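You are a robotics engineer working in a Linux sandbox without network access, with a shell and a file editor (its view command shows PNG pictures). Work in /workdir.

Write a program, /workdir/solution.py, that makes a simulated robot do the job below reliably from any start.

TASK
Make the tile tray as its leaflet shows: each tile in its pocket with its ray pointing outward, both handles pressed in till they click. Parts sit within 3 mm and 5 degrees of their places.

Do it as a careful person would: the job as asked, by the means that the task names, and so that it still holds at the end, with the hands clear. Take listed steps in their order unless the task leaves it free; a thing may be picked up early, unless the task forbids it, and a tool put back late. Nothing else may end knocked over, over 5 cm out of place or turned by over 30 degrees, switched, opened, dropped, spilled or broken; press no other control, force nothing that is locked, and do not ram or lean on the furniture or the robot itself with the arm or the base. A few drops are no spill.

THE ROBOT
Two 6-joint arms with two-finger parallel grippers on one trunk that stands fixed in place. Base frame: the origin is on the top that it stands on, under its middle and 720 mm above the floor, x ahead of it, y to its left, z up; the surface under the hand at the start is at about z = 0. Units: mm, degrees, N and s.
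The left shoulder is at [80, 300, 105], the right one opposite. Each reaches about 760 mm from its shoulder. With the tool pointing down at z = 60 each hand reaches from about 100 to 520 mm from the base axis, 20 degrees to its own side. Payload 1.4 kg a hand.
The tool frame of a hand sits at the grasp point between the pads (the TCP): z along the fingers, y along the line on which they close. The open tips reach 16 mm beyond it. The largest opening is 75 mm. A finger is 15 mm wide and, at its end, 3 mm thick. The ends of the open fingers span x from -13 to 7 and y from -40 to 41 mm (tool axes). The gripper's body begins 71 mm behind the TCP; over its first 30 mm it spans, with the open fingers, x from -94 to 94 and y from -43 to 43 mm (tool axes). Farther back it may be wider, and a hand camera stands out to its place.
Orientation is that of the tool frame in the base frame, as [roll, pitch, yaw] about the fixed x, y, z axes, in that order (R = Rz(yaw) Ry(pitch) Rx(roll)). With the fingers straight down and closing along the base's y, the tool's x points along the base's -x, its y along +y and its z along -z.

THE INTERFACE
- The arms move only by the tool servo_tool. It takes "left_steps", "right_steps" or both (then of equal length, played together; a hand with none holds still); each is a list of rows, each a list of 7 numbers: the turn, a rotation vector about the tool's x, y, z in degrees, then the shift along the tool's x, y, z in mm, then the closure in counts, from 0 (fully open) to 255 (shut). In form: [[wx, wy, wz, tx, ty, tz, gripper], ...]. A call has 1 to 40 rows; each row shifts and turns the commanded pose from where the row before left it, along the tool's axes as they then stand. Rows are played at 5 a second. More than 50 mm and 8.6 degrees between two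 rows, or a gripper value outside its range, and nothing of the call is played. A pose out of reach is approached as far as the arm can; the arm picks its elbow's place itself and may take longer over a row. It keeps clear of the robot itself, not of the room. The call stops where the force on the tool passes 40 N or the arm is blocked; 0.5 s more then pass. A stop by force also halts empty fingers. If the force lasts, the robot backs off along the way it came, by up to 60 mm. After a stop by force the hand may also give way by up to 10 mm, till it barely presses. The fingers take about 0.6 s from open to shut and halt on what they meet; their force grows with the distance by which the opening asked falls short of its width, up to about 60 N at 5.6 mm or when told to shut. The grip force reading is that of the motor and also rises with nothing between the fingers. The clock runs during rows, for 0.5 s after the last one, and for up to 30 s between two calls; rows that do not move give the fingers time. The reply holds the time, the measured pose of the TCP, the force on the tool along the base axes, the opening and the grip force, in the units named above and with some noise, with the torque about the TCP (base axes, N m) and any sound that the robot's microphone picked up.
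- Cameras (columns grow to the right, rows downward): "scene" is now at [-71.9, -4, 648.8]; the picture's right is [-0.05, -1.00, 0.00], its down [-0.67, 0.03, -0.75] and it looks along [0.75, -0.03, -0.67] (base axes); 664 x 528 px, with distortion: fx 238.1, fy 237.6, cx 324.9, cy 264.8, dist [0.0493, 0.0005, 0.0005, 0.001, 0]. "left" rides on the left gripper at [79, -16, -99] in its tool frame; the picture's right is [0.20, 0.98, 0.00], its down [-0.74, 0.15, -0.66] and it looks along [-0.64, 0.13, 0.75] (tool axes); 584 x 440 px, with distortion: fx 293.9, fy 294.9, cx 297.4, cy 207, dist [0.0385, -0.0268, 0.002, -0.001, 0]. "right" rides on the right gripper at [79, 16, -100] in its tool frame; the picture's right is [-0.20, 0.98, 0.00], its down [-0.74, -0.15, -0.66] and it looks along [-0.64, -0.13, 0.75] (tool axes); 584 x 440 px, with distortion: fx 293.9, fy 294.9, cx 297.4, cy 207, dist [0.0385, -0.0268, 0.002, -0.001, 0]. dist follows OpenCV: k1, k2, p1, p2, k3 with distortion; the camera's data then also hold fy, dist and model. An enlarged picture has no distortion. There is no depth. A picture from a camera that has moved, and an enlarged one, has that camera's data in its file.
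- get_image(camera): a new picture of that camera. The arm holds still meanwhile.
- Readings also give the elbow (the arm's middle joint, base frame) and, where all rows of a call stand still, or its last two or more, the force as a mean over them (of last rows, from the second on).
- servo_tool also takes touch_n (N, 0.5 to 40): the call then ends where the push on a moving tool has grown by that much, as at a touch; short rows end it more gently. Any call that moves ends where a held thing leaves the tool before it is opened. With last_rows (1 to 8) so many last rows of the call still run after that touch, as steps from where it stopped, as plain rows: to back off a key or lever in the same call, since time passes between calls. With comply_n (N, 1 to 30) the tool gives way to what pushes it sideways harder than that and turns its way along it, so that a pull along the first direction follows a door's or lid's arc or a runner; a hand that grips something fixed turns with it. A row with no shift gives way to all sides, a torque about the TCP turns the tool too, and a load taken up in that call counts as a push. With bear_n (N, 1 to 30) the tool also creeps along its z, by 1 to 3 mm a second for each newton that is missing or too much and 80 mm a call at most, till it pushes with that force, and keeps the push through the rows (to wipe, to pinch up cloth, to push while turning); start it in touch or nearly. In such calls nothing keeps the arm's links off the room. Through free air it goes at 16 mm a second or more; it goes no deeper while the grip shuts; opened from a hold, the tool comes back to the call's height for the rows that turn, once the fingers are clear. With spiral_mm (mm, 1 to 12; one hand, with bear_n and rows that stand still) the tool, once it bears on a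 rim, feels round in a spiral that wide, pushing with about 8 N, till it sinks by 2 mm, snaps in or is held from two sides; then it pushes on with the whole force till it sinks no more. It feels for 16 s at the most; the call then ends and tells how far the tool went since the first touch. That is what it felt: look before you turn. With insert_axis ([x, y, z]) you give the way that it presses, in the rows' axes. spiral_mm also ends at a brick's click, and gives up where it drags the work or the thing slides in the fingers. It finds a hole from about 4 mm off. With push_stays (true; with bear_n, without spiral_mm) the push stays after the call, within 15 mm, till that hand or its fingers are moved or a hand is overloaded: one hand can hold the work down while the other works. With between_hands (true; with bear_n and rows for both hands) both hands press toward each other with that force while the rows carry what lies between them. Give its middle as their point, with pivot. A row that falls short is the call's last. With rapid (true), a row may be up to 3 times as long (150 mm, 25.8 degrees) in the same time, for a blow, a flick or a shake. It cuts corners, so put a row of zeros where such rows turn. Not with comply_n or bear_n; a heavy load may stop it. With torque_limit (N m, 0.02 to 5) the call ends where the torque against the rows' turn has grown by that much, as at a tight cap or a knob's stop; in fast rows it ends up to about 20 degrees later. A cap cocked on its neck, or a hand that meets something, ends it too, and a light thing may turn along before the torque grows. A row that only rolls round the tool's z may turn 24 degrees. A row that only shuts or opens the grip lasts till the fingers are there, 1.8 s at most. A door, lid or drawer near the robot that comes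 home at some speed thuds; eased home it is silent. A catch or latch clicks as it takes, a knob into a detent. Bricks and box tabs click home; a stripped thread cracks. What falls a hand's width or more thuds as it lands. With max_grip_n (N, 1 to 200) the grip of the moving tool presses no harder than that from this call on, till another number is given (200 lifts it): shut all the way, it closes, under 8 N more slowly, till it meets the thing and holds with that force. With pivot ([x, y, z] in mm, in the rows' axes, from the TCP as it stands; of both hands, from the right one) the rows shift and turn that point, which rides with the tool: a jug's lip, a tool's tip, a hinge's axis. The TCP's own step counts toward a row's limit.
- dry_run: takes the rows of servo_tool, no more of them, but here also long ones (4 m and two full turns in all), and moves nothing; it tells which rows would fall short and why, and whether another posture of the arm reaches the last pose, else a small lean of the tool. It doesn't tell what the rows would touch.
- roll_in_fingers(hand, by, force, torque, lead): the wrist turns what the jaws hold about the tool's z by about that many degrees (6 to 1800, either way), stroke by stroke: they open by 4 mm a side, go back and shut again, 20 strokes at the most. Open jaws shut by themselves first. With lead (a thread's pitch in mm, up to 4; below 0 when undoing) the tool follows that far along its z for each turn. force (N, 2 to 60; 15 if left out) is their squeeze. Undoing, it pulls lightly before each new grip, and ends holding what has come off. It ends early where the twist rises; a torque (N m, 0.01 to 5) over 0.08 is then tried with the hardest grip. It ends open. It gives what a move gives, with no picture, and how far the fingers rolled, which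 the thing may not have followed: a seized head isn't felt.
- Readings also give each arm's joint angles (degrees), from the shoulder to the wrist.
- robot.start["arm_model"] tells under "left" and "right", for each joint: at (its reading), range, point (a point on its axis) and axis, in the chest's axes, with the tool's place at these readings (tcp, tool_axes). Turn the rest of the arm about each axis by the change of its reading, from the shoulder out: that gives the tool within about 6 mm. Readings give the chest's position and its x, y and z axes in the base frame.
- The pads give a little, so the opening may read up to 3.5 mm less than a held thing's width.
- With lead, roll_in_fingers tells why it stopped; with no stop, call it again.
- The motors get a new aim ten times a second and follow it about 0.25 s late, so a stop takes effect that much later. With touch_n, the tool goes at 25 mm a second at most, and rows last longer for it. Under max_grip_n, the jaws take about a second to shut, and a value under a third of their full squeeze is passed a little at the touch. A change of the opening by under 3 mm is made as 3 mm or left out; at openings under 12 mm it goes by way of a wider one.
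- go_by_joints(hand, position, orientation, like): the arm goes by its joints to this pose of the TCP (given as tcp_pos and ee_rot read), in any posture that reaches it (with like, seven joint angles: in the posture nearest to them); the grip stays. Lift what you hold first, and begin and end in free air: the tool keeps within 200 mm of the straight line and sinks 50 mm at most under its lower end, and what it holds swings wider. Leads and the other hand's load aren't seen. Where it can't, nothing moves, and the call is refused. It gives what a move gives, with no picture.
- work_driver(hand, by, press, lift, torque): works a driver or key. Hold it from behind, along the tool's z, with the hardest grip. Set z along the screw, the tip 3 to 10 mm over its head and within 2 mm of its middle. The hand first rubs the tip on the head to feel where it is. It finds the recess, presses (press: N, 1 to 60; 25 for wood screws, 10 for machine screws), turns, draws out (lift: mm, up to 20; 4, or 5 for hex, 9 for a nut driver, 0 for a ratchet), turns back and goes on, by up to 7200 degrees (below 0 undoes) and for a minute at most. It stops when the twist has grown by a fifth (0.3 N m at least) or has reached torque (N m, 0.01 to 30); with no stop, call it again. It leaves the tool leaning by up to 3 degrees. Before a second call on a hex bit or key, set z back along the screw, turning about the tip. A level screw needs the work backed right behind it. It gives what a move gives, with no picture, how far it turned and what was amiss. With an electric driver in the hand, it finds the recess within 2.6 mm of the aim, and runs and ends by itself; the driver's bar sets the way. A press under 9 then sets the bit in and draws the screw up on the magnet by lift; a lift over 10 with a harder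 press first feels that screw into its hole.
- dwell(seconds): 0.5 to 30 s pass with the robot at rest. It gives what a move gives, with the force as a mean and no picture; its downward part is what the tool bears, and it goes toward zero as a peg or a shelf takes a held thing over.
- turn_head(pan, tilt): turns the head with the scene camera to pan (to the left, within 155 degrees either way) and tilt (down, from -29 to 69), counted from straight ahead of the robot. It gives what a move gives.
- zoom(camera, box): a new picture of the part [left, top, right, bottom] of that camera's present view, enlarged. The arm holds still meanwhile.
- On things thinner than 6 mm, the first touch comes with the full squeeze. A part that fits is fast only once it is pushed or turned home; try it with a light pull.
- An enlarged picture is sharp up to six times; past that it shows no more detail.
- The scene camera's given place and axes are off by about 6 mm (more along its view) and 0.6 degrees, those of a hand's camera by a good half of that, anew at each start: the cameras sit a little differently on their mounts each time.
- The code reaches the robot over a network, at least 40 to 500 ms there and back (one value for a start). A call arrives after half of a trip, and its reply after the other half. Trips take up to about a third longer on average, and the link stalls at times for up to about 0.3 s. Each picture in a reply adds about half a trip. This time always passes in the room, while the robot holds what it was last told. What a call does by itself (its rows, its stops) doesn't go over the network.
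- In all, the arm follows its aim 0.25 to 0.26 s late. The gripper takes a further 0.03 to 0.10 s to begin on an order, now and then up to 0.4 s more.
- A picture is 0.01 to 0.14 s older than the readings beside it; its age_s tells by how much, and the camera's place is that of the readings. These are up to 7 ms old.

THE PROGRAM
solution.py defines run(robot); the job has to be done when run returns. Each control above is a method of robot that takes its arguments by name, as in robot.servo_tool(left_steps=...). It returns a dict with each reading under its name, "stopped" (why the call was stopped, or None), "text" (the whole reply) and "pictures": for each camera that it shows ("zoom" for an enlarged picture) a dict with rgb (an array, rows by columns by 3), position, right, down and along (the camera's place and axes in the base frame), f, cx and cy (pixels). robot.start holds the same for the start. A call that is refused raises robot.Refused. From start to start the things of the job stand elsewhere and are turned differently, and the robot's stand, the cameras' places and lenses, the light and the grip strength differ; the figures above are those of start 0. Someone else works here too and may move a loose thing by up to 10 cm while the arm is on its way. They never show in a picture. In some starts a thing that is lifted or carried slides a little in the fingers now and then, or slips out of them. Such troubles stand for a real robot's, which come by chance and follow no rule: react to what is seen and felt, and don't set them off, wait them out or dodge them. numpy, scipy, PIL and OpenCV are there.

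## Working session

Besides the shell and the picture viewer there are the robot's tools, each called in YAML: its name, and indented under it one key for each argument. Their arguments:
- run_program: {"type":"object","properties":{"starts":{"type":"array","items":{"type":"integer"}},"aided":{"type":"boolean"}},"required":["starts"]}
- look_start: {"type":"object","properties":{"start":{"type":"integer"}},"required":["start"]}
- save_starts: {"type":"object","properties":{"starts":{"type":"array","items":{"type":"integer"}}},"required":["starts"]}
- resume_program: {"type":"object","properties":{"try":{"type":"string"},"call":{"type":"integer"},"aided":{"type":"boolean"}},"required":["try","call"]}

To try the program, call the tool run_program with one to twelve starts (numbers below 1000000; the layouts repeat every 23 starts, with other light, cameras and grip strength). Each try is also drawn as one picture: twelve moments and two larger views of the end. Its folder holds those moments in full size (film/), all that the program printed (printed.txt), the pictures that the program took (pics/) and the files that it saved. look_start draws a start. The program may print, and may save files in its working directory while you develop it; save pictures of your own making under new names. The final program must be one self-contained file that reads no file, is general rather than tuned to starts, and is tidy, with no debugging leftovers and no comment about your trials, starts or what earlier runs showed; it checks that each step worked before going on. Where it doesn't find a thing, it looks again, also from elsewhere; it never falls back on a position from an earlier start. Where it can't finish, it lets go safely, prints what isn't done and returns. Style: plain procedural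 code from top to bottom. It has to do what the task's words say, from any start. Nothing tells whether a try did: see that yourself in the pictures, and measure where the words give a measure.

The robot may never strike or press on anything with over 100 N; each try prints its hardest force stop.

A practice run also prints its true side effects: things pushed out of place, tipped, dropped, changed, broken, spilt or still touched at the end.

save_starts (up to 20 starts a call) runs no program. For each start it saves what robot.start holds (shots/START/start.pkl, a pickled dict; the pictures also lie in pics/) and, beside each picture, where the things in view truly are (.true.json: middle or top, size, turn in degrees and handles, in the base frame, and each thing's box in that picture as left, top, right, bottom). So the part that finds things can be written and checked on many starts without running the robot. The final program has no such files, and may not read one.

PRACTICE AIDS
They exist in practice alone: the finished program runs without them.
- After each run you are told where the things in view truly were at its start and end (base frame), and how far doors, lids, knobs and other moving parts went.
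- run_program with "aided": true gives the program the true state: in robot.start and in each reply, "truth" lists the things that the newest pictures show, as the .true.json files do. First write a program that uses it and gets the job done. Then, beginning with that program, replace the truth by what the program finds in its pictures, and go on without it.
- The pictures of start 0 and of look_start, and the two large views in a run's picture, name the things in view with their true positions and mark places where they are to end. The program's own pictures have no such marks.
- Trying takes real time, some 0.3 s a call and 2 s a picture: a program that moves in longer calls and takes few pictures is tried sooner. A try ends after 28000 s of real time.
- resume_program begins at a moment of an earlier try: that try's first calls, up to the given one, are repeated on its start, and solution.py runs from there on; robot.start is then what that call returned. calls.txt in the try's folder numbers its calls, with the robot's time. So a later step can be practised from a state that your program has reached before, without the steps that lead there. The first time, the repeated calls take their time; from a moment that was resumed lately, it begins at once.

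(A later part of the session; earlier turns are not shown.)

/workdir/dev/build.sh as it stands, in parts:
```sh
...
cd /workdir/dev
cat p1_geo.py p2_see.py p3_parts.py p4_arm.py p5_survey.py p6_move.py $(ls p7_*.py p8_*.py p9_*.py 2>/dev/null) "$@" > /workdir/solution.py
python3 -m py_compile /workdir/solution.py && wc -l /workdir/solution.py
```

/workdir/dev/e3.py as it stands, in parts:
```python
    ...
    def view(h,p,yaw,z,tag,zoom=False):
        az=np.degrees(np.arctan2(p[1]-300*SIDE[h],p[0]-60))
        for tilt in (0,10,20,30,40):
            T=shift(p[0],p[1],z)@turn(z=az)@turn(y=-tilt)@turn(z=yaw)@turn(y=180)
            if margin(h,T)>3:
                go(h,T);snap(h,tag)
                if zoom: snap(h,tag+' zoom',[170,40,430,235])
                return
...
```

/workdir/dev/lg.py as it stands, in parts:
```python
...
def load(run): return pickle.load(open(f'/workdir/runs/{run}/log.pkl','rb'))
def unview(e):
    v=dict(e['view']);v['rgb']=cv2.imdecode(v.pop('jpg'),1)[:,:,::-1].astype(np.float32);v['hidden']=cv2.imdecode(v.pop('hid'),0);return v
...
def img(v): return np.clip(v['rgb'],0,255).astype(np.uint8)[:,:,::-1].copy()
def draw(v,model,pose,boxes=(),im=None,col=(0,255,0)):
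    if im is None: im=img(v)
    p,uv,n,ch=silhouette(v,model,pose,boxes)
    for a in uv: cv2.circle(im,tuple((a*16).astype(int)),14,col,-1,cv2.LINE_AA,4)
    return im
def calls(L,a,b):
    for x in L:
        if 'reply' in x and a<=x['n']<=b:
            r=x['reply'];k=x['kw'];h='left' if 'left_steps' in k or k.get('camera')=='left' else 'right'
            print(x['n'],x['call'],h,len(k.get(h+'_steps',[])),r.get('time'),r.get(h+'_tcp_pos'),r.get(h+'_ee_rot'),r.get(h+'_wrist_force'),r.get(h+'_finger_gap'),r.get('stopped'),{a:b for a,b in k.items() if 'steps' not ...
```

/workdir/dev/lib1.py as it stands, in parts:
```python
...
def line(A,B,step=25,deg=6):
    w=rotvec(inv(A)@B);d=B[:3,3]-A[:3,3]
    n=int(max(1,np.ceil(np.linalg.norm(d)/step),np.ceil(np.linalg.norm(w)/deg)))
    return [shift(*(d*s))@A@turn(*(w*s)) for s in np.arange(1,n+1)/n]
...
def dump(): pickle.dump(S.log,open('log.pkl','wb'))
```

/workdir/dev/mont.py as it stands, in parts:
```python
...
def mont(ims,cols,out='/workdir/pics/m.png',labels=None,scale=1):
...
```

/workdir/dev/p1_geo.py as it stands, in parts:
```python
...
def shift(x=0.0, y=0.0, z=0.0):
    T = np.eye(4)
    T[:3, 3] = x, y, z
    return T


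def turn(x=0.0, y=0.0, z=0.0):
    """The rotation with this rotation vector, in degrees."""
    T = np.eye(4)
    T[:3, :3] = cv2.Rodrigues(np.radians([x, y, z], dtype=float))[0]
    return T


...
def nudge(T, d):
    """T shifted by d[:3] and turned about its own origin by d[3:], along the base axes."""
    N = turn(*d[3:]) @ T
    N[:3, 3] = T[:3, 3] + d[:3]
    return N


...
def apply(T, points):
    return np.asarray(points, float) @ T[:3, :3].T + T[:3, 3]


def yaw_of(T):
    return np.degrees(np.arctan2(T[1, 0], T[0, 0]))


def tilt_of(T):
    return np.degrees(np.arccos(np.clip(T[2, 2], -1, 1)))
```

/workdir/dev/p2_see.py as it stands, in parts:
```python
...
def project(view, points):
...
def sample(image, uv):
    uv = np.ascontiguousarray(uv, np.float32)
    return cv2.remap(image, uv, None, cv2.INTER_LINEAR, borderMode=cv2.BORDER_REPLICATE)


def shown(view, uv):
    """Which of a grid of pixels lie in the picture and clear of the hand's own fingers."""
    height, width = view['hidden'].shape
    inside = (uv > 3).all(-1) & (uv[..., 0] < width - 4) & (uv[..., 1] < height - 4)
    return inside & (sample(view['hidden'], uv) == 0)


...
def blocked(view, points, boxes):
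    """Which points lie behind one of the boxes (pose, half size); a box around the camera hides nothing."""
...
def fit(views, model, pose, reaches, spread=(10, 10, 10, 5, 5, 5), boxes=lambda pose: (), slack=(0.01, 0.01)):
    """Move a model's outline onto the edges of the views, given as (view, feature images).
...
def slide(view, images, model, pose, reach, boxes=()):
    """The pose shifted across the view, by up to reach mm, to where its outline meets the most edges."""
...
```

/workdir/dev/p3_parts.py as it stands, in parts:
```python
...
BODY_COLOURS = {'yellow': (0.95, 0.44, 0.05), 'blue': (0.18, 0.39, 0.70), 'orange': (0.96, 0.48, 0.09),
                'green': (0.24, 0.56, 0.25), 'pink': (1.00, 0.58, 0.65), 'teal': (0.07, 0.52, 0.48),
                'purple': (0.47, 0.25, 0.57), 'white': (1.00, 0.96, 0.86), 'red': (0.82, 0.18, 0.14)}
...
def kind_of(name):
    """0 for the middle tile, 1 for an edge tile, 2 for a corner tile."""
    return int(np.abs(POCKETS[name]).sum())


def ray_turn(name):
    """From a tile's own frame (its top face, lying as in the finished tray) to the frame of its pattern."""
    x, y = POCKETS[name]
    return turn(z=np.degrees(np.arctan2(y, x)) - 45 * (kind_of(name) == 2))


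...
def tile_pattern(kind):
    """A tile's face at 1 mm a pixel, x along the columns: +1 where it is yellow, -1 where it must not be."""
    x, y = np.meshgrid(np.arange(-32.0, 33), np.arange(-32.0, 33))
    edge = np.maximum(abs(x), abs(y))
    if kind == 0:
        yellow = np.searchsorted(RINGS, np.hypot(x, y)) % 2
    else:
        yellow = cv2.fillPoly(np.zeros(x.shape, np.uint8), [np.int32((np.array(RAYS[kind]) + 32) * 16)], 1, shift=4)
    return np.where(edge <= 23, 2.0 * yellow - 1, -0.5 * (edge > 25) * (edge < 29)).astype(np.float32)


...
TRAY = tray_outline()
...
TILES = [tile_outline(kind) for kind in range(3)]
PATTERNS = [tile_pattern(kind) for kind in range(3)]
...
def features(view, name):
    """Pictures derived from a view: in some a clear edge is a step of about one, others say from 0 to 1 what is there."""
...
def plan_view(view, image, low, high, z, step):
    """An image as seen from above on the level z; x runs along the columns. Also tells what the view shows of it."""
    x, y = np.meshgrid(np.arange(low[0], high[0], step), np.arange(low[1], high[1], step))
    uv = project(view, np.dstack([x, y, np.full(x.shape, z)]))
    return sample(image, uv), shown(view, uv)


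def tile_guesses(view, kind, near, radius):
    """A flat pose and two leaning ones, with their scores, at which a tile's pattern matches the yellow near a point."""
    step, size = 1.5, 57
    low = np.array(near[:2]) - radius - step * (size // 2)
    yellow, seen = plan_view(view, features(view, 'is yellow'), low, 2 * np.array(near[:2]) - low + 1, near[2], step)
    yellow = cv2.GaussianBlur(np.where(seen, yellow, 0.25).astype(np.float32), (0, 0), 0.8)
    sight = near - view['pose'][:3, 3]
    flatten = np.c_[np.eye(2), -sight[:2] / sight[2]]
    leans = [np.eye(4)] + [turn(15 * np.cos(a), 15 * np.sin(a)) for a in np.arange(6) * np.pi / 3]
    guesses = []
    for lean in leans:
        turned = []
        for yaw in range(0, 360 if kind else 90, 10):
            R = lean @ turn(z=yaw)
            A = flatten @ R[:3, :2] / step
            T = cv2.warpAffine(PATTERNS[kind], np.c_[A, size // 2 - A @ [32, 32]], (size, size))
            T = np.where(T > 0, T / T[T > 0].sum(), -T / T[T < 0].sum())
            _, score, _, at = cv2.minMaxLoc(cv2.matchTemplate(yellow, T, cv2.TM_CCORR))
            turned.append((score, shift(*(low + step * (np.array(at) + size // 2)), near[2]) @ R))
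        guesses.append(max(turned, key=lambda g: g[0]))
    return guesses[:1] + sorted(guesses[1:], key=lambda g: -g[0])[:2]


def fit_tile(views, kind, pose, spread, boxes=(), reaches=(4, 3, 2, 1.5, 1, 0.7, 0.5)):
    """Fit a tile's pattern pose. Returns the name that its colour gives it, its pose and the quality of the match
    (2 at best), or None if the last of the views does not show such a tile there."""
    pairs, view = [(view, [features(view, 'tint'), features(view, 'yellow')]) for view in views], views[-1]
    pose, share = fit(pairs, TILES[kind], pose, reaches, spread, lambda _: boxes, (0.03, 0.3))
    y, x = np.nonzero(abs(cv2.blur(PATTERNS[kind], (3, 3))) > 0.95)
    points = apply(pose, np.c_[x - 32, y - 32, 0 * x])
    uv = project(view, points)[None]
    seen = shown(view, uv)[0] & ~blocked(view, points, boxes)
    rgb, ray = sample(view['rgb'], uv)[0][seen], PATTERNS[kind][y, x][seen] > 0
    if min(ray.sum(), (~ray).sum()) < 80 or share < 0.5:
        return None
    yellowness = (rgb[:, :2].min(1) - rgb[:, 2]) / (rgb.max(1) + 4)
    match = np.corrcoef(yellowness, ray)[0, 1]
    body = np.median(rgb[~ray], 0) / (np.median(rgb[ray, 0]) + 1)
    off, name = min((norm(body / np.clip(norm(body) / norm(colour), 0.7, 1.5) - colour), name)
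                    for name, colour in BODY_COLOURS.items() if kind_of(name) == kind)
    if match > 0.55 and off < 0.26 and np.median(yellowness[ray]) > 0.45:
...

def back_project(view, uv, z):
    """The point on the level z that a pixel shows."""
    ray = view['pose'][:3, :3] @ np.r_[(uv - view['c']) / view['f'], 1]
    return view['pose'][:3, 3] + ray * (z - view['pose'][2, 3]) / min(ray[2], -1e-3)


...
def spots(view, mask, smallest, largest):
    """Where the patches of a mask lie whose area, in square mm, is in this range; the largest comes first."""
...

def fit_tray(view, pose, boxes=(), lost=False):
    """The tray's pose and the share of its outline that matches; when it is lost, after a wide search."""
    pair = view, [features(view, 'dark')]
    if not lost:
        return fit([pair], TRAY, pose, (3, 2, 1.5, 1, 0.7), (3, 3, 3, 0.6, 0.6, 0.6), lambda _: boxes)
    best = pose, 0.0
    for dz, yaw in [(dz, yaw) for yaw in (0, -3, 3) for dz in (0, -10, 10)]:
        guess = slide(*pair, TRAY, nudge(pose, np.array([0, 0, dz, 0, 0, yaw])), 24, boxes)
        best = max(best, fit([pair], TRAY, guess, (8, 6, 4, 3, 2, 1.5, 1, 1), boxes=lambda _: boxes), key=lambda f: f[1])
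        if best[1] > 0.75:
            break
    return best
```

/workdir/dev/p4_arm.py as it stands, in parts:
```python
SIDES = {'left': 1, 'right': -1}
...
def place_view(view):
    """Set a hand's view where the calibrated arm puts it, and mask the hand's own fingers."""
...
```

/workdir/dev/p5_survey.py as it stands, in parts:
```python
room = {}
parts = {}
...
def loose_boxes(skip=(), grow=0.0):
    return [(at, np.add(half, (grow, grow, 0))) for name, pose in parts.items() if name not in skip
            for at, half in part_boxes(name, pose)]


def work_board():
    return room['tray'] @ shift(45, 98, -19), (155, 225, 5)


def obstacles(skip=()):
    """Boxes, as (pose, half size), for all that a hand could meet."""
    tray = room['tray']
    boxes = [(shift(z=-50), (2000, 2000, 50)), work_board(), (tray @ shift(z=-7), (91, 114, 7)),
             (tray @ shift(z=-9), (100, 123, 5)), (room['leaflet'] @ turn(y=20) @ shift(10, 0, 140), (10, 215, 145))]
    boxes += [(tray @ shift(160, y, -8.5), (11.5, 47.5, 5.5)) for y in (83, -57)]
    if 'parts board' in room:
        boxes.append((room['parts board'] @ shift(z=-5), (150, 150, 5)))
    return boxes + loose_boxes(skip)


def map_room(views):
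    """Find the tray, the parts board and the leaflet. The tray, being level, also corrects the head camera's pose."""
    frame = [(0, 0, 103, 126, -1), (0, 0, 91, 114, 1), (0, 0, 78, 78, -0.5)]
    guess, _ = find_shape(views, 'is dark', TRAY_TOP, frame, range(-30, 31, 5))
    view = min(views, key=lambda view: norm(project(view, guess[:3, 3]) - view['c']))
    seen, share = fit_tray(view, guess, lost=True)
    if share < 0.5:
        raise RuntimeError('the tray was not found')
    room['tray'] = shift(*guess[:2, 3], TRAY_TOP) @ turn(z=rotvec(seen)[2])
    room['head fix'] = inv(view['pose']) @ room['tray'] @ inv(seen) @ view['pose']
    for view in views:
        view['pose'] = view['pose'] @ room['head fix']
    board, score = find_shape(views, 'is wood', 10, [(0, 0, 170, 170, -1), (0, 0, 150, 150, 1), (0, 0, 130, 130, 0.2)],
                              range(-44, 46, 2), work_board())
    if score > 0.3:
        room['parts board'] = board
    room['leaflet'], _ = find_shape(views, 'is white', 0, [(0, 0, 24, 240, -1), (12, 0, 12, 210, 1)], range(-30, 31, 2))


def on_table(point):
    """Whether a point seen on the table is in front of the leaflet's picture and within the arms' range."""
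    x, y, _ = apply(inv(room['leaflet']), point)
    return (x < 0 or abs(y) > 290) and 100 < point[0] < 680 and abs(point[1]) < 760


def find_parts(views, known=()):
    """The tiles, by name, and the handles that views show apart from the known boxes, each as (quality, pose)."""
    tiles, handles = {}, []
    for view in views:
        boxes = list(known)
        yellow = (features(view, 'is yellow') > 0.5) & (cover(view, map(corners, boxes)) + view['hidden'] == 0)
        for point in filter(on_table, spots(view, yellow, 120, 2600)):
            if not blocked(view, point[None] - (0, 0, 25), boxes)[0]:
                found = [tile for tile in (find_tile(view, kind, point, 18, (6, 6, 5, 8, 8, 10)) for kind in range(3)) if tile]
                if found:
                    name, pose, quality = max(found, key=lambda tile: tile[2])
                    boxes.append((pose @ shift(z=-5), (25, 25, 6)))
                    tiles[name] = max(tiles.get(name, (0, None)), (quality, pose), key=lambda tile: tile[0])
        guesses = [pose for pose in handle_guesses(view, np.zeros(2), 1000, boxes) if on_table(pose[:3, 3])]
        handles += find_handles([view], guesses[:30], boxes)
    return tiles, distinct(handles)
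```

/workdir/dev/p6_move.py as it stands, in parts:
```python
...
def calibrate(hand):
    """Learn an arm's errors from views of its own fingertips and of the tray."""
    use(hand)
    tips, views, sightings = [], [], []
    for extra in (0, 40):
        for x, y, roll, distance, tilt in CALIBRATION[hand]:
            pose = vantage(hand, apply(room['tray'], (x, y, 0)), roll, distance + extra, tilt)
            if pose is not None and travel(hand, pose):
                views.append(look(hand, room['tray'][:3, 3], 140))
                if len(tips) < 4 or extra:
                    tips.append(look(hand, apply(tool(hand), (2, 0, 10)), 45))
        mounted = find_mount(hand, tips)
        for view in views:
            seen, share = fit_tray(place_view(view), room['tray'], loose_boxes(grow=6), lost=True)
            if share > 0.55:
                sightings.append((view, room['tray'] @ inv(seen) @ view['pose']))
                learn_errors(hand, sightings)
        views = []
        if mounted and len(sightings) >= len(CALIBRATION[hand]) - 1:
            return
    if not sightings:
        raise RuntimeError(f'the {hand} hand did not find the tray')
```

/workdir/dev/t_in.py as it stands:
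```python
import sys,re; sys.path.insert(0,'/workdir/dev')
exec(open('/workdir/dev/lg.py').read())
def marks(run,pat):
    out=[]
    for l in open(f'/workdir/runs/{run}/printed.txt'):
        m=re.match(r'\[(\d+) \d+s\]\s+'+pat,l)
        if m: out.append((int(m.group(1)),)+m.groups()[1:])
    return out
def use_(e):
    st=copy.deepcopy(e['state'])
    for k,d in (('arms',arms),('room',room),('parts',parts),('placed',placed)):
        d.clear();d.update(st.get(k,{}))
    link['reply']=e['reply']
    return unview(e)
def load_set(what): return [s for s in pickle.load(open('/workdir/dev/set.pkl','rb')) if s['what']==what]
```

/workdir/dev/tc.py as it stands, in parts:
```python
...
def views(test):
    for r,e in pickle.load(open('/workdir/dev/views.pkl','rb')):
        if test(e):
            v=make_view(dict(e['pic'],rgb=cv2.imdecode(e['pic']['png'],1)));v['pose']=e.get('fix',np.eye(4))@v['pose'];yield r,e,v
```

View /workdir/pics/m.png

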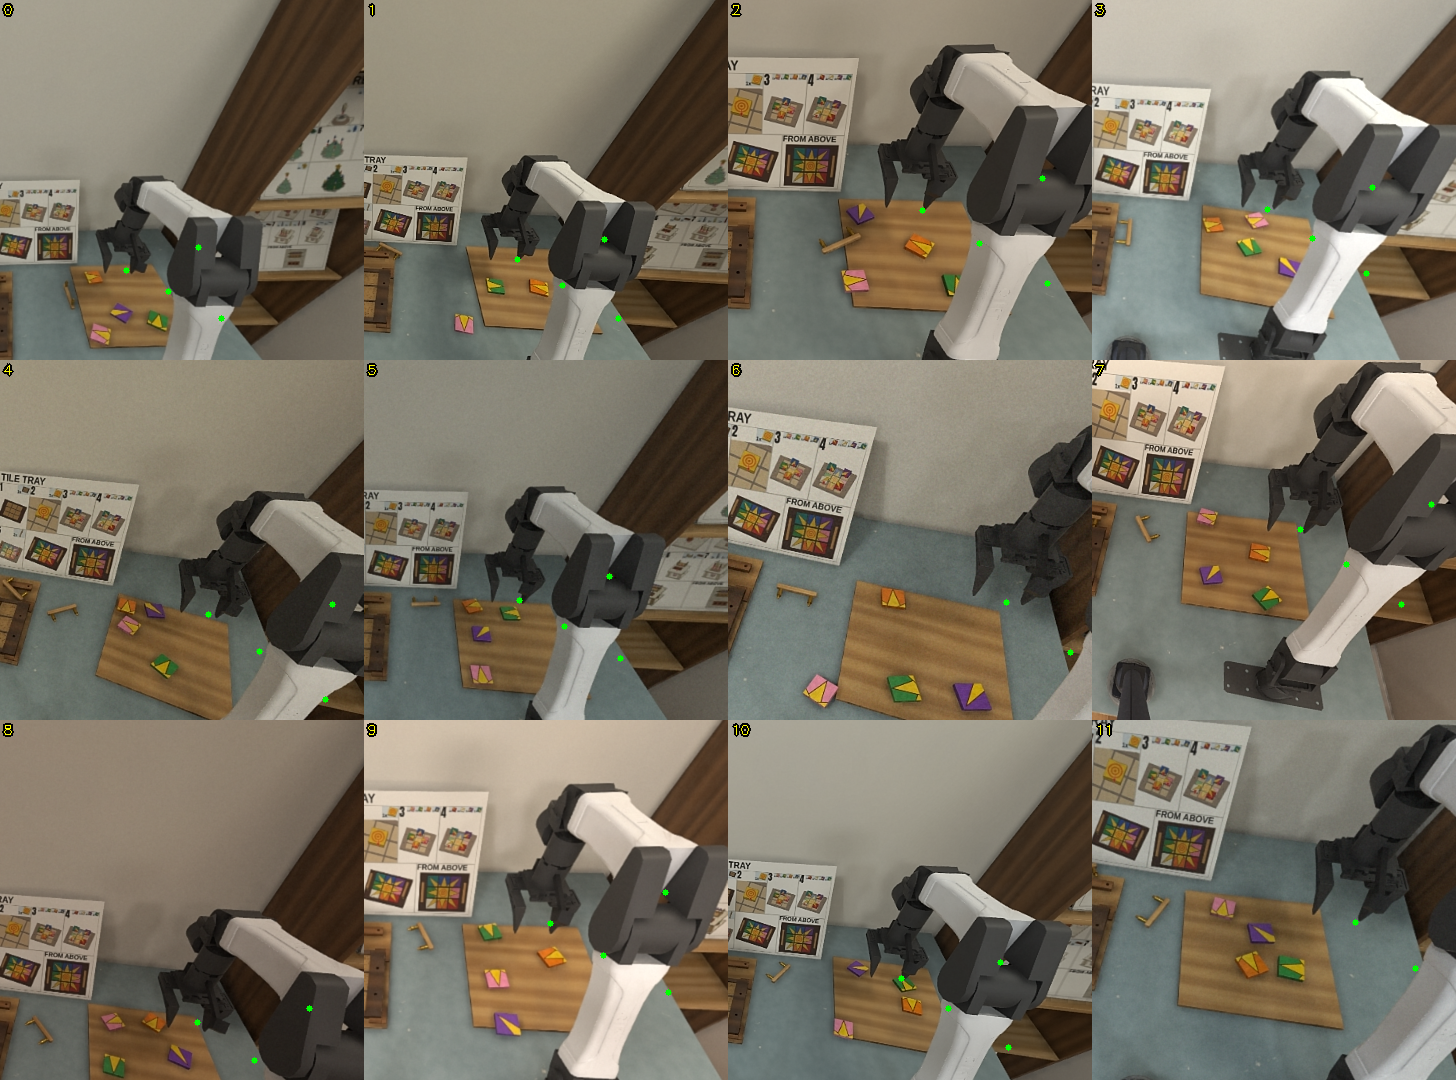

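```bash
cd /workdir; cat > dev/mkheads.py <<'E'
exec(open('/workdir/dev/t_in.py').read())
import os
H=pickle.load(open('/workdir/dev/heads.pkl','rb')) if os.path.exists('/workdir/dev/heads.pkl') else {}
for run in sys.argv[1:]:
    L=load(run)
    es=[e for e in L if 'view' in e and e['n']<12 and 'hand' not in e['view']][:3]
    if len(es)==3: H[run]=es
pickle.dump(H,open('/workdir/dev/heads.pkl','wb'));print(list(H))
E
python3 dev/mkheads.py 018_start0 018_start1 018_start2 018_start3 018_start4 018_start5 014_start26 014_start50 012_start4 2>&1 | tail -3
cat > /tmp/a.py <<'E'
exec(open('/workdir/dev/t_in.py').read())
H=pickle.load(open('/workdir/dev/heads.pkl','rb'))
ims=[];labs=[]
for run in list(H)[:6]:
    room.clear();views=[unview(e) for e in H[run]];map_room(views)
    t=room['tray'][:2,3]
    tot=cnt=0
    for v in views:
        im,seen=plan_view(v,v['rgb'],t+(-300,-950),t+(500,600),0,3)
        tot=tot+im*seen[...,None];cnt=cnt+seen[...,None]
    im=(tot/np.maximum(cnt,1)).astype(np.uint8)[:,:,::-1]
    im=np.ascontiguousarray(im.transpose(1,0,2)[::-1,::-1])
    for y in (-700,-800): cv2.line(im,(int((600-y)/3),0),(int((600-y)/3),270),(0,255,0),1)
    cv2.line(im,(0,int(400/3)),(520,int(400/3)),(0,255,0),1)
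    ims.append(im);labs.append(f'{run} {t.round()}')
mont(ims,2,labels=labs,scale=1.3)
E
python3 /tmp/a.py; python3 - <<'E'
import json,glob
for s in range(12):
    for f in glob.glob(f'/workdir/shots/{s}/pics/*scene*.true.json'):
        d=json.load(open(f));d=d if isinstance(d,list) else d.get('things')
        t=[x for x in d if x['name']=='tray frame'][0]['centre']
        print(s,t,[(x['name'][5:],[x['centre'][0]-t[0],x['centre'][1]-t[1]]) for x in d if 'parts board' in x['name'] or 'leaflet' in x['name']])
E
```

```text
    L=load(run)
  File "<string>", line 5, in load
FileNotFoundError: [Errno 2] No such file or directory: '/workdir/runs/014_start26/log.pkl'
0 [310.0, 147.0, 17.0] [('parts board', [65.0, -487.0]), ('tray leaflet', [334.0, -161.0])]
1 [310.0, 147.0, 17.0] [('parts board', [81.0, -532.0]), ('tray leaflet', [330.0, -137.0])]
2 [310.0, 147.0, 17.0] [('parts board', [53.0, -487.0]), ('tray leaflet', [330.0, -137.0])]
3 [260.0, 197.0, 17.0] [('parts board', [61.0, -524.0]), ('tray leaflet', [337.0, -135.0])]
4 [310.0, 247.0, 17.0] [('parts board', [33.0, -500.0])]
5 [310.0, 147.0, 17.0] [('parts board', [27.0, -473.0]), ('tray leaflet', [330.0, -137.0])]
6 [260.0, 297.0, 17.0] [('parts board', [46.0, -503.0])]
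7 [310.0, 247.0, 17.0] [('parts board', [62.0, -487.0]), ('tray leaflet', [337.0, -131.0])]
8 [310.0, 247.0, 17.0] [('parts board', [65.0, -487.0])]
9 [310.0, 147.0, 17.0] [('parts board', [49.0, -466.0]), ('tray leaflet', [330.0, -137.0])]
10 [310.0, 197.0, 17.0] [('parts board', [93.0, -531.0]), ('tray leaflet', [330.0, -137.0])]
11 [310.0, 247.0, 17.0] [('parts board', [52.0, -433.0])]Traceback (most recent call last):
  File "/tmp/a.py", line 2, in <module>
    H=pickle.load(open('/workdir/dev/heads.pkl','rb'))
                  ~~~~^^^^^^^^^^^^^^^^^^^^^^^^^^^^^^^
FileNotFoundError: [Errno 2] No such file or directory: '/workdir/dev/heads.pkl'
```

View /workdir/pics/m.png

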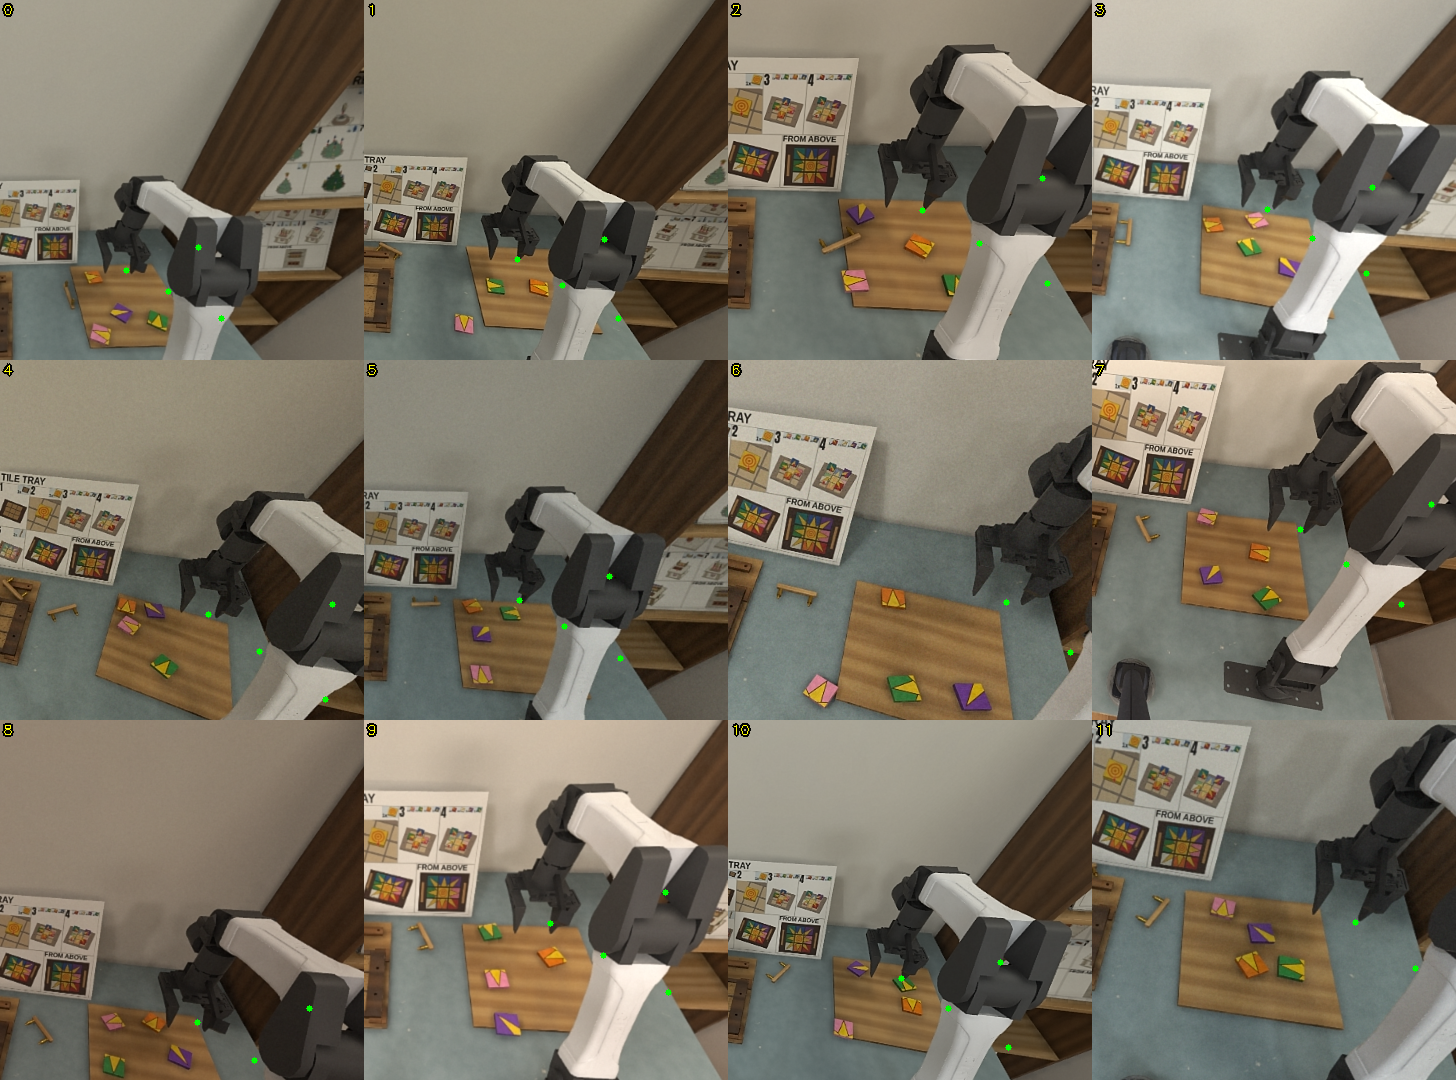

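```bash
cd /workdir; python3 dev/mkheads.py 018_start0 018_start1 018_start2 018_start3 018_start4 018_start5 012_start4 017_start4 2>&1 | tail -3; python3 /tmp/a.py
```

```text
['018_start0', '018_start1', '018_start2', '018_start3', '018_start4', '018_start5', '012_start4', '017_start4']
```

View /workdir/pics/m.png

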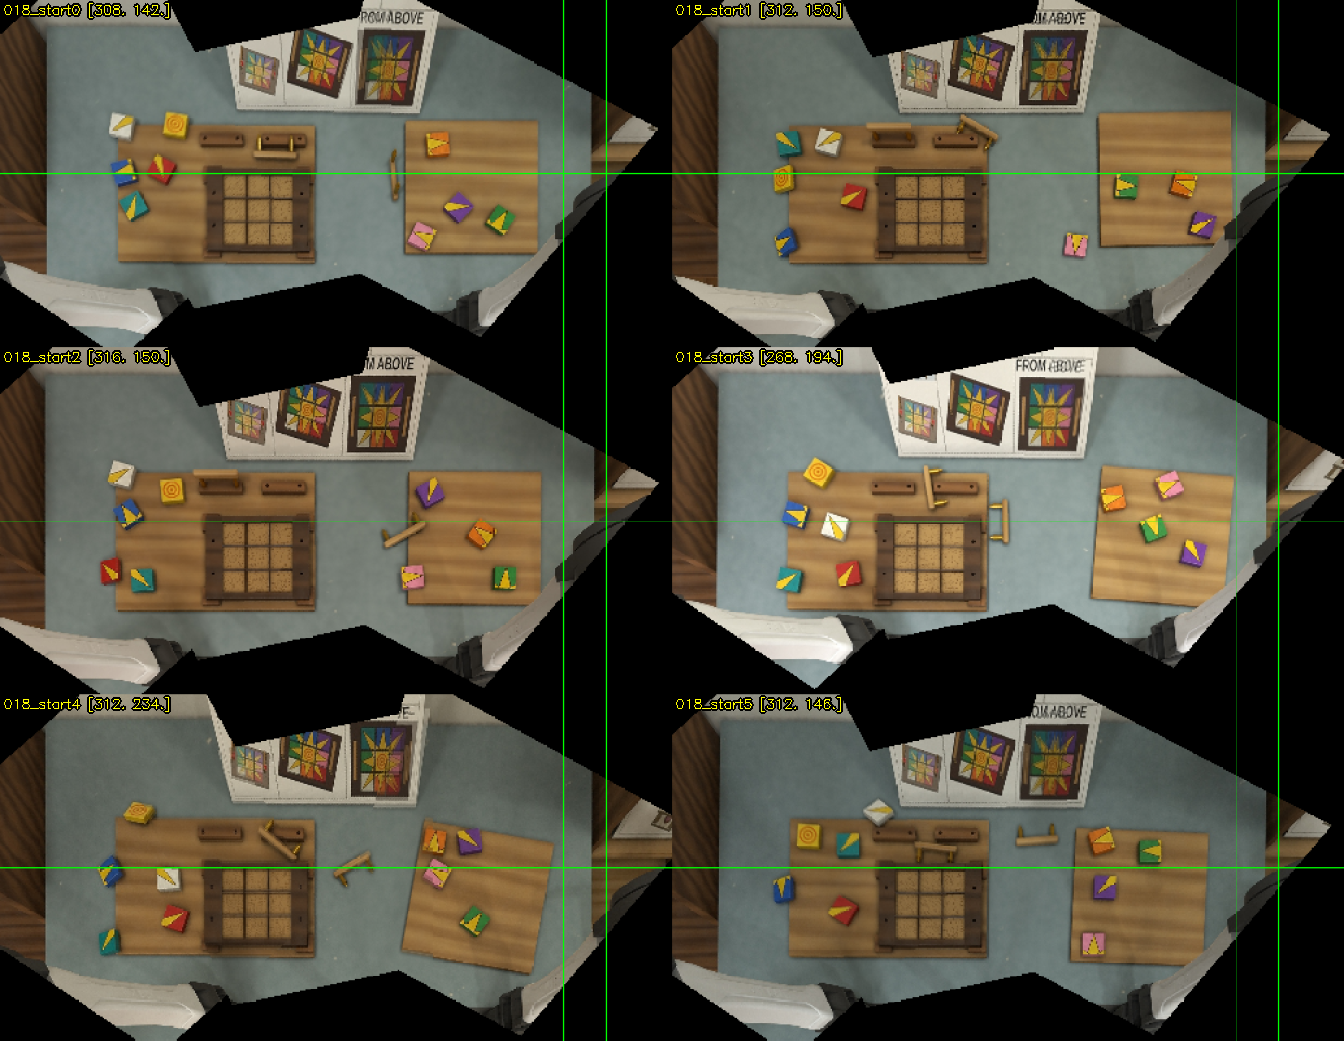

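```bash
cd /workdir; cat > /tmp/a.py <<'E'
exec(open('/workdir/dev/t_in.py').read())
import glob
for run in sorted(glob.glob('/workdir/runs/01[2-8]_*/log.pkl')):
    run=run.split('/')[-2]
    L=load(run);last={}
    for x in L:
        if 'reply' not in x or (run=='018_start4' and x['n']>495): continue
        r=x['reply']
        if 'left_tcp_pos' in r: hands=[np.array(r[h+'_tcp_pos']) for h in SIDES];rr=r
        for t in r.get('truth') or []:
            if 'handle' in t['name']: continue
            c=np.array(t['centre'])
            if t['name'] in last:
                c0,n0,near=last[t['name']]
                if norm(c-c0)>12 and (near>45 or 'tile' not in t['name'][-4:]): print(run,n0,'->',x['n'],t['name'],c0,c,round(near))
            last[t['name']]=[c,x['n'],min(norm(h-c) for h in hands)]
        for k in last: last[k][2]=min(last[k][2],*(norm(h-last[k][0]) for h in hands))
    if run=='018_start4': calls(L,474,486)
E
python3 /tmp/a.py
```

```text
013_start3 66 -> 67 white tile [331. 408.  15.] [399. 390.  15.] 221
018_start1 66 -> 67 red tile [344. 319.  15.] [373. 365.  15.] 178
018_start4 481 -> 482 yellow tile [516. 513.  13.] [516. 463.  11.] 298
018_start4 481 -> 482 white tile [365. 445.  15.] [328. 411.  15.] 196
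018_start4 481 -> 482 red tile [276. 430.  15.] [238. 418.  15.] 207
018_start4 481 -> 482 tray frame [309. 247.  17.] [226. 232.  17.] 70
018_start4 481 -> 482 tile work board [355. 345.  11.] [294. 316.  11.] 100
474 servo_tool left 6 1056.6 [377.7, 248.9, 37.0] [175.8, 21.1, -92.6] [1.0, 1.0, 10.1] 47.6 None {}
475 servo_tool left 7 1058.8 [377.3, 249.2, 37.2] [176.4, 21.0, -92.1] [0.4, 0.5, 11.7] 47.6 None {}
476 servo_tool left 7 1061.1 [377.1, 249.6, 37.3] [176.1, 21.7, -92.6] [2.1, -0.1, 12.7] 47.6 None {}
477 servo_tool left 7 1063.3 [377.1, 249.7, 37.1] [176.1, 21.6, -92.5] [1.8, -1.3, 13.5] 47.3 None {}
478 servo_tool left 7 1065.6 [377.0, 250.3, 36.9] [176.2, 21.8, -92.3] [2.7, 0.4, 13.7] 47.3 None {}
479 servo_tool left 7 1067.8 [376.7, 250.5, 36.9] [176.1, 21.9, -92.2] [1.3, -0.9, 13.3] 47.3 None {}
480 servo_tool left 7 1070.0 [376.8, 250.3, 36.9] [176.3, 22.1, -92.6] [0.3, 1.1, 11.7] 47.3 None {}
481 servo_tool left 7 1072.2 [376.5, 250.5, 36.8] [176.3, 22.1, -92.2] [0.9, -0.1, 12.0] 47.3 None {}
482 servo_tool left 40 1081.3 [232.4, 27.2, 35.1] [-176.3, 20.7, 30.3] [-0.9, 2.7, 0.0] 47.3 None {}
483 zoom left 0 None None None None None None {}
484 servo_tool left 4 1083.8 [223.9, 23.6, 17.9] [-175.6, 20.7, 30.4] [0.1, 1.6, 11.9] 47.3 None {}
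485 servo_tool left 5 1085.7 [223.4, 23.2, 17.2] [-176.0, 20.7, 30.7] [0.1, 5.6, 21.1] 47.3 None {}
486 servo_tool left 1 1086.9 [219.8, 28.9, 17.9] [-175.2, 20.6, 31.2] [0.0, 6.1, 21.7] 61.5 None {}
018_start5 40 -> 41 yellow tile [464. 422.  15.] [413. 423.  15.] 226
```

```bash
cd /workdir; rm -f dev/tops.pkl dev/trayfits.pkl; cp -r dev/p*.py dev_bak1/ 2>/dev/null; cd dev; python3 - <<'E'
s=open('p3_parts.py').read()
a=s.index('def tile_guesses');b=s.index('def back_project')
s=s[:a]+'''def tile_guesses(view, kind, near, radius):
    """Poses, level and leaning, at which a tile's pattern matches the yellow near a point; the best come first."""
    step, size = 1.0, 81
    low = np.array(near[:2]) - radius - step * (size // 2)
    yellow, seen = plan_view(view, features(view, 'is yellow'), low, 2 * np.array(near[:2]) - low + 1, near[2], step)
    yellow = cv2.GaussianBlur(np.where(seen, yellow, 0.25).astype(np.float32), (0, 0), 0.8)
    sight = near - view['pose'][:3, 3]
    flatten = np.c_[np.eye(2), -sight[:2] / sight[2]]
    guesses = []
    for lean in [np.eye(4)] + [turn(15 * np.cos(a), 15 * np.sin(a)) for a in np.arange(8) * np.pi / 4]:
        turned = []
        for yaw in range(0, 360 if kind else 90, 10):
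            R = lean @ turn(z=yaw)
            A = flatten @ R[:3, :2] / step
            T = cv2.warpAffine(PATTERNS[kind], np.c_[A, size // 2 - A @ [32, 32]], (size, size))
            T = np.where(T > 0, T / T[T > 0].sum(), -T / T[T < 0].sum())
            _, score, _, at = cv2.minMaxLoc(cv2.matchTemplate(yellow, T, cv2.TM_CCORR))
            turned.append((score, shift(*(low + step * (np.array(at) + size // 2)), near[2]) @ R))
        guesses.append(max(turned, key=lambda g: g[0]))
    guesses = guesses[:1] + sorted(guesses[1:], key=lambda g: -g[0])[:3]
    return [pose for score, pose in guesses if score > (0.35 if kind else 0.1)]


def tile_face(view, kind, pose, boxes):
    """The colours that a view shows on a tile's face at a pose of its pattern: where it should be yellow, and elsewhere."""
    y, x = np.nonzero(abs(cv2.blur(PATTERNS[kind], (3, 3))) > 0.95)
    points = apply(pose, np.c_[x - 32, y - 32, 0 * x])
    uv = project(view, points)[None]
    seen = shown(view, uv)[0] & ~blocked(view, points, boxes)
    rgb, ray = sample(view['rgb'], uv)[0], PATTERNS[kind][y, x] > 0
    return rgb[seen & ray], rgb[seen & ~ray]


def yellowness(rgb):
    return (rgb[:, :2].min(1) - rgb[:, 2]) / (rgb.max(1) + 4)


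def fit_tile(view, kind, guesses, spread, boxes=(), reaches=(3, 2, 1.5, 1, 0.7, 0.5)):
    """The best fit of a tile's pattern from these guesses, as its quality (2 at best) and its pose."""
    found = [(0.0, None)]
    for guess in guesses:
        pose, share = fit([(view, [features(view, 'tint'), features(view, 'yellow')])], TILES[kind], guess, reaches, spread,
                          lambda _: boxes, (0.03, 0.3))
        ray, body = tile_face(view, kind, pose, boxes)
        if min(len(ray), len(body)) > 80:
            match = np.corrcoef(yellowness(np.vstack([ray, body])), np.arange(len(ray) + len(body)) < len(ray))[0, 1]
            found.append((share + match if min(share, match) > 0.5 else 0.0, pose))
    return max(found, key=lambda tile: tile[0])


def tile_name(view, kind, pose, boxes):
    """The tile of a kind whose colours a view shows at a pose of its pattern, or None."""
    ray, body = tile_face(view, kind, pose, boxes)
    hue = np.median(body, 0) / (norm(np.median(body, 0)) + 1)
    off, name = min((norm(hue - np.divide(colour, norm(colour))), name)
                    for name, colour in BODY_COLOURS.items() if kind_of(name) == kind)
    return name if off < 0.3 and np.percentile(yellowness(ray), 75) > 0.45 else None


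def find_tile(view, kind, near, radius, spread, boxes=(), guesses=()):
    """The best tile of a kind near a point, as (quality, name, pose), or None."""
    quality, pose = fit_tile(view, kind, [*guesses, *tile_guesses(view, kind, np.array(near, float), radius)], spread, boxes)
    name = tile_name(view, kind, pose, boxes) if quality else None
    return (quality, name, pose @ inv(ray_turn(name))) if name else None


'''+s[b:]
s=s.replace('''    return np.where(edge <= 23, 2.0 * yellow - 1, -0.5 * (edge > 25) * (edge < 29)).astype(np.float32)''',
'''    return np.where(edge <= 23, 2.0 * yellow - 1, (-0.5 if kind else -0.15) * (edge > 25) * (edge < 29)).astype(np.float32)''')
a=s.index('def fit_tray')
s=s[:a]+'''def fit_tray(view, pose, boxes=()):
    """The tray's pose, a few mm from the given one at most, and the share of its outline that matches."""
    pair = view, [features(view, 'dark')]
    guesses = [pose] + [slide(*pair, TRAY, shift(z=dz) @ pose, 7.5, boxes) for dz in (0, -3, 3)]
    fits = [fit([pair], TRAY, guess, (2, 1.5, 1, 0.7), (3, 3, 3, 0.6, 0.6, 0.6), lambda _: boxes) for guess in guesses]
    return max(fits, key=lambda found: found[1])


def find_tray(view, pose, boxes=()):
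    """As fit_tray, but for a tray that may be centimetres and degrees from the given pose."""
    pair, best = (view, [features(view, 'dark')]), (pose, 0.0)
    for dz, yaw in [(dz, yaw) for yaw in (0, -3, 3) for dz in (0, -10, 10)]:
        guess = slide(*pair, TRAY, nudge(pose, np.array([0, 0, dz, 0, 0, yaw])), 24, boxes)
        best = max(best, fit([pair], TRAY, guess, (8, 6, 4, 3, 2, 1.5, 1, 1), boxes=lambda _: boxes), key=lambda f: f[1])
        if best[1] > 0.75:
            break
    return best
'''
open('p3_parts.py','w').write(s)

s=open('p5_survey.py').read()
s=s.replace("fit_tray(view, guess, lost=True)","find_tray(view, guess)")
s=s.replace("name, pose, quality = max(found, key=lambda tile: tile[2])","quality, name, pose = max(found, key=lambda tile: tile[0])")
s=s.replace('''def obstacles(skip=()):''','''def tray_box(pose):
    return pose @ shift(z=-7), (91, 114, 7)


def obstacles(skip=()):''')
s=s.replace("work_board(), (tray @ shift(z=-7), (91, 114, 7)),","work_board(), tray_box(tray),")
s=s.replace('''    if 'parts board' in room:''','''    boxes += [(shift(650, edge + side * 100), (400, 100, 1000)) for edge, side in zip(room['table edges'], (-1, 1))]
    if 'parts board' in room:''')
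s=s.replace('''def map_room(views):
    """Find the tray, the parts board and the leaflet.''','''def table_edges(views):
    """How far the table reaches to the right and to the left. Furniture stands beyond."""
    plans = [plan_view(view, view['rgb'], (380, -900), (680, 1000), 0, 5) for view in views]
    hues = np.concatenate([rgb / (norm(rgb, axis=2, keepdims=True) + 1) for rgb, _ in plans], 1)
    seen = np.hstack([seen for _, seen in plans])
    cloth = np.median(hues[seen & (hues[..., 0] < np.percentile(hues[seen, 0], 40))], 0)
    rows = np.nonzero((seen & (norm(hues - cloth, axis=2) < 0.04)).sum(1) > np.maximum(0.3 * seen.sum(1), 8))[0]
    return -900 + 5 * rows.min(), -900 + 5 * rows.max()


def map_room(views):
    """Find the tray, the table, the parts board and the leaflet.''')
s=s.replace('''    board, score = find_shape''','''    room['table edges'] = table_edges(views)
    board, score = find_shape''')
s=s.replace("and abs(point[1]) < 760","and room['table edges'][0] < point[1] < room['table edges'][1]")
s=s.replace('''"""Find the tray, the table, the parts board and the leaflet. The tray, being level, also corrects the head camera's pose."""''','''"""Find the tray, the table, the parts board and the leaflet. The level tray also corrects the head camera's pose."""''')
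open('p5_survey.py','w').write(s)
s=open('p6_move.py').read()
s=s.replace("fit_tray(place_view(view), room['tray'], loose_boxes(grow=6), lost=True)","find_tray(place_view(view), room['tray'], loose_boxes(grow=6))")
open('p6_move.py','w').write(s)
E
cat > /tmp/a.py <<'E'
exec(open('/workdir/dev/t_in.py').read())
H=pickle.load(open('/workdir/dev/heads.pkl','rb'))
for run in H:
    t0=time.time()
    room.clear();parts.clear();views=[unview(e) for e in H[run]];map_room(views)
    tiles,handles=find_parts(views)
    T=H[run][0]['truth']
    print(run,np.array(room['table edges'])-room['tray'][1,3],len(tiles),len(handles),round(time.time()-t0),'q',np.array([q for q,_ in tiles.values()]))
    print('   ',[ (k,int(norm(apply(p,(0,0,-5))[:2]-room['tray'][:2,3]-T[k+' tile']['centre'][:2]+T['tray frame']['centre'][:2])),int(tilt_of(p)-T[k+' tile']['tilt'])) for k,(q,p) in tiles.items() if k+' tile' in T])
E
python3 /tmp/a.py
```

```text
018_start0 [-762.  488.] 8 2 9 q [1.81 1.89 1.87 1.81 1.95 1.78 1.96 1.9 ]
    [('red', 5, 2), ('white', 4, 1), ('teal', 7, 0), ('blue', 4, 0), ('green', 1, 1), ('orange', 3, 1), ('pink', 5, 0), ('purple', 0, 1)]
018_start1 [-765.  490.] 8 2 8 q [1.86 1.93 1.84 1.91 1.84 1.84 1.67 1.91]
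    [('red', 3, 0), ('white', 0, 1), ('teal', 1, 2), ('blue', 1, 0), ('green', 3, 0), ('pink', 2, 1), ('orange', 5, 2), ('purple', 2, 0)]
018_start2 [-770.  490.] 9 2 7 q [1.53 1.92 1.85 1.96 1.94 1.95 1.87 1.85 1.96]
    [('yellow', 2, 0), ('white', 2, 1), ('teal', 5, 1), ('blue', 2, 0), ('red', 4, 0), ('green', 5, 0), ('pink', 4, 1), ('orange', 4, 0), ('purple', 7, 1)]
018_start3 [-769.  491.] 8 2 7 q [1.81 1.96 1.77 1.91 1.76 1.79 1.98 1.77]
    [('teal', 8, 2), ('white', 1, 1), ('red', 2, 1), ('blue', 4, 0), ('green', 6, 2), ('orange', 5, 2), ('pink', 8, 1), ('purple', 7, 1)]
018_start4 [-764.  491.] 8 2 7 q [1.93 1.85 1.86 1.88 1.95 1.89 1.87 1.85]
    [('white', 6, 1), ('teal', 6, 0), ('red', 10, 2), ('blue', 5, 0), ('green', 5, 1), ('orange', 7, 1), ('pink', 9, 0), ('purple', 4, 1)]
018_start5 [-766.  489.] 9 2 8 q [1.48 1.78 1.85 1.92 1.91 1.8  1.87 1.74 1.72]
    [('yellow', 5, 0), ('teal', 2, 2), ('red', 7, 2), ('white', 2, 0), ('blue', 0, 0), ('green', 2, 2), ('pink', 3, 1), ('orange', 9, 9), ('purple', 1, 0)]
012_start4 [-764.  491.] 8 2 7 q [1.92 1.85 1.85 1.89 1.94 1.93 1.87 1.85]
    [('white', 6, 1), ('teal', 6, 0), ('red', 10, 1), ('blue', 6, 0), ('green', 5, 1), ('orange', 8, 1), ('pink', 9, 0), ('purple', 4, 1)]
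017_start4 [-764.  491.] 8 2 7 q [1.92 1.85 1.87 1.89 1.95 1.92 1.86 1.8 ]
    [('white', 6, 1), ('teal', 5, 0), ('red', 11, 2), ('blue', 5, 0), ('green', 6, 1), ('orange', 7, 1), ('pink', 9, 0), ('purple', 5, 0)]
```

```bash
cd /workdir; cat > /tmp/a.py <<'E'
exec(open('/workdir/dev/t_in.py').read())
H=pickle.load(open('/workdir/dev/heads.pkl','rb'))
ims=[]
for run in ['018_start0','018_start1','018_start3','018_start4']:
    room.clear();parts.clear();views=[unview(e) for e in H[run]];map_room(views)
    T=H[run][0]['truth'];v=views[1]
    P=np.array(T['yellow tile']['centre'])+np.r_[room['tray'][:2,3]-T['tray frame']['centre'][:2],5]
    sp=[p for p in spots(v,features(v,'is yellow')>.5,120,2600) if norm(p-P)<50]
    print(run,P,T['yellow tile']['yaw'],T['yellow tile']['tilt'],sp)
    uv=project(v,P).astype(int);sl=np.s_[uv[1]-45:uv[1]+45,uv[0]-55:uv[0]+55]
    g=tile_guesses(v,0,sp[0],18)
    im=img(v)
    for p in g:
        q,pose=fit_tile(v,0,[p],(6,6,5,8,8,10));print('   ',p[:3,3],yaw_of(p),round(tilt_of(p)),'->',q,pose[:3,3] if pose is not None else None)
    r,gg,b=cv2.GaussianBlur(v['rgb'],(0,0),.8).transpose(2,0,1)
    gray=lambda a:cv2.cvtColor(np.uint8(np.clip(a,0,1)*255),cv2.COLOR_GRAY2BGR)
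    ims+=[cv2.resize(x[sl],None,fx=3,fy=3) for x in (im,gray(features(v,'is yellow')),gray((np.minimum(r,gg)-b)/(np.maximum(r,gg)+4)),draw(v,TILES[0],g[0]))]
mont(ims,4)
E
python3 /tmp/a.py
```

```text
018_start0 [500. 328.  20.] -9.0 0 [array([498.82, 325.18,  18.  ])]
    [503.82 327.18  18.  ] 80.0 0 -> 0.0 None
    [505.82 327.18  18.  ] 1.2376135155011172e-16 15 -> 0.0 None
    [504.82 327.18  18.  ] 0.9929728043637109 15 -> 0.0 None
    [505.82 328.18  18.  ] 70.7692621316905 15 -> 0.0 None
018_start1 [388. 483.  17.] -178.0 18 [array([383.46, 478.93,  18.  ])]
    [385.46 481.93  18.  ] -2.3908857151738703e-16 15 -> 0.0 None
    [384.46 479.93  18.  ] 9.061336423031046 15 -> 0.0 None
    [384.46 480.93  18.  ] 0.9929728043637112 15 -> 0.0 None
018_start3 [459. 443.  20.] 149.0 0 [array([456.56, 441.86,  18.  ])]
    [461.56 444.86  18.  ] 59.99999999999999 0 -> 0.0 None
    [462.56 445.86  18.  ] 50.175439227169925 15 -> 0.0 None
    [462.56 445.86  18.  ] 49.01915823086622 15 -> 0.0 None
    [459.56 443.86  18.  ] 69.2476877953878 15 -> 0.0 None
018_start4 [518. 500.  18.] -104.0 18 [array([512.62, 495.56,  18.  ])]
    [526.62 501.56  18.  ] 80.0 0 -> 0.0 None
    [522.62 500.56  18.  ] 70.62994479145986 15 -> 0.0 None
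    [525.62 502.56  18.  ] 69.2476877953878 15 -> 0.0 None
    [520.62 497.56  18.  ] 60.50408983365309 15 -> 0.0 None
```

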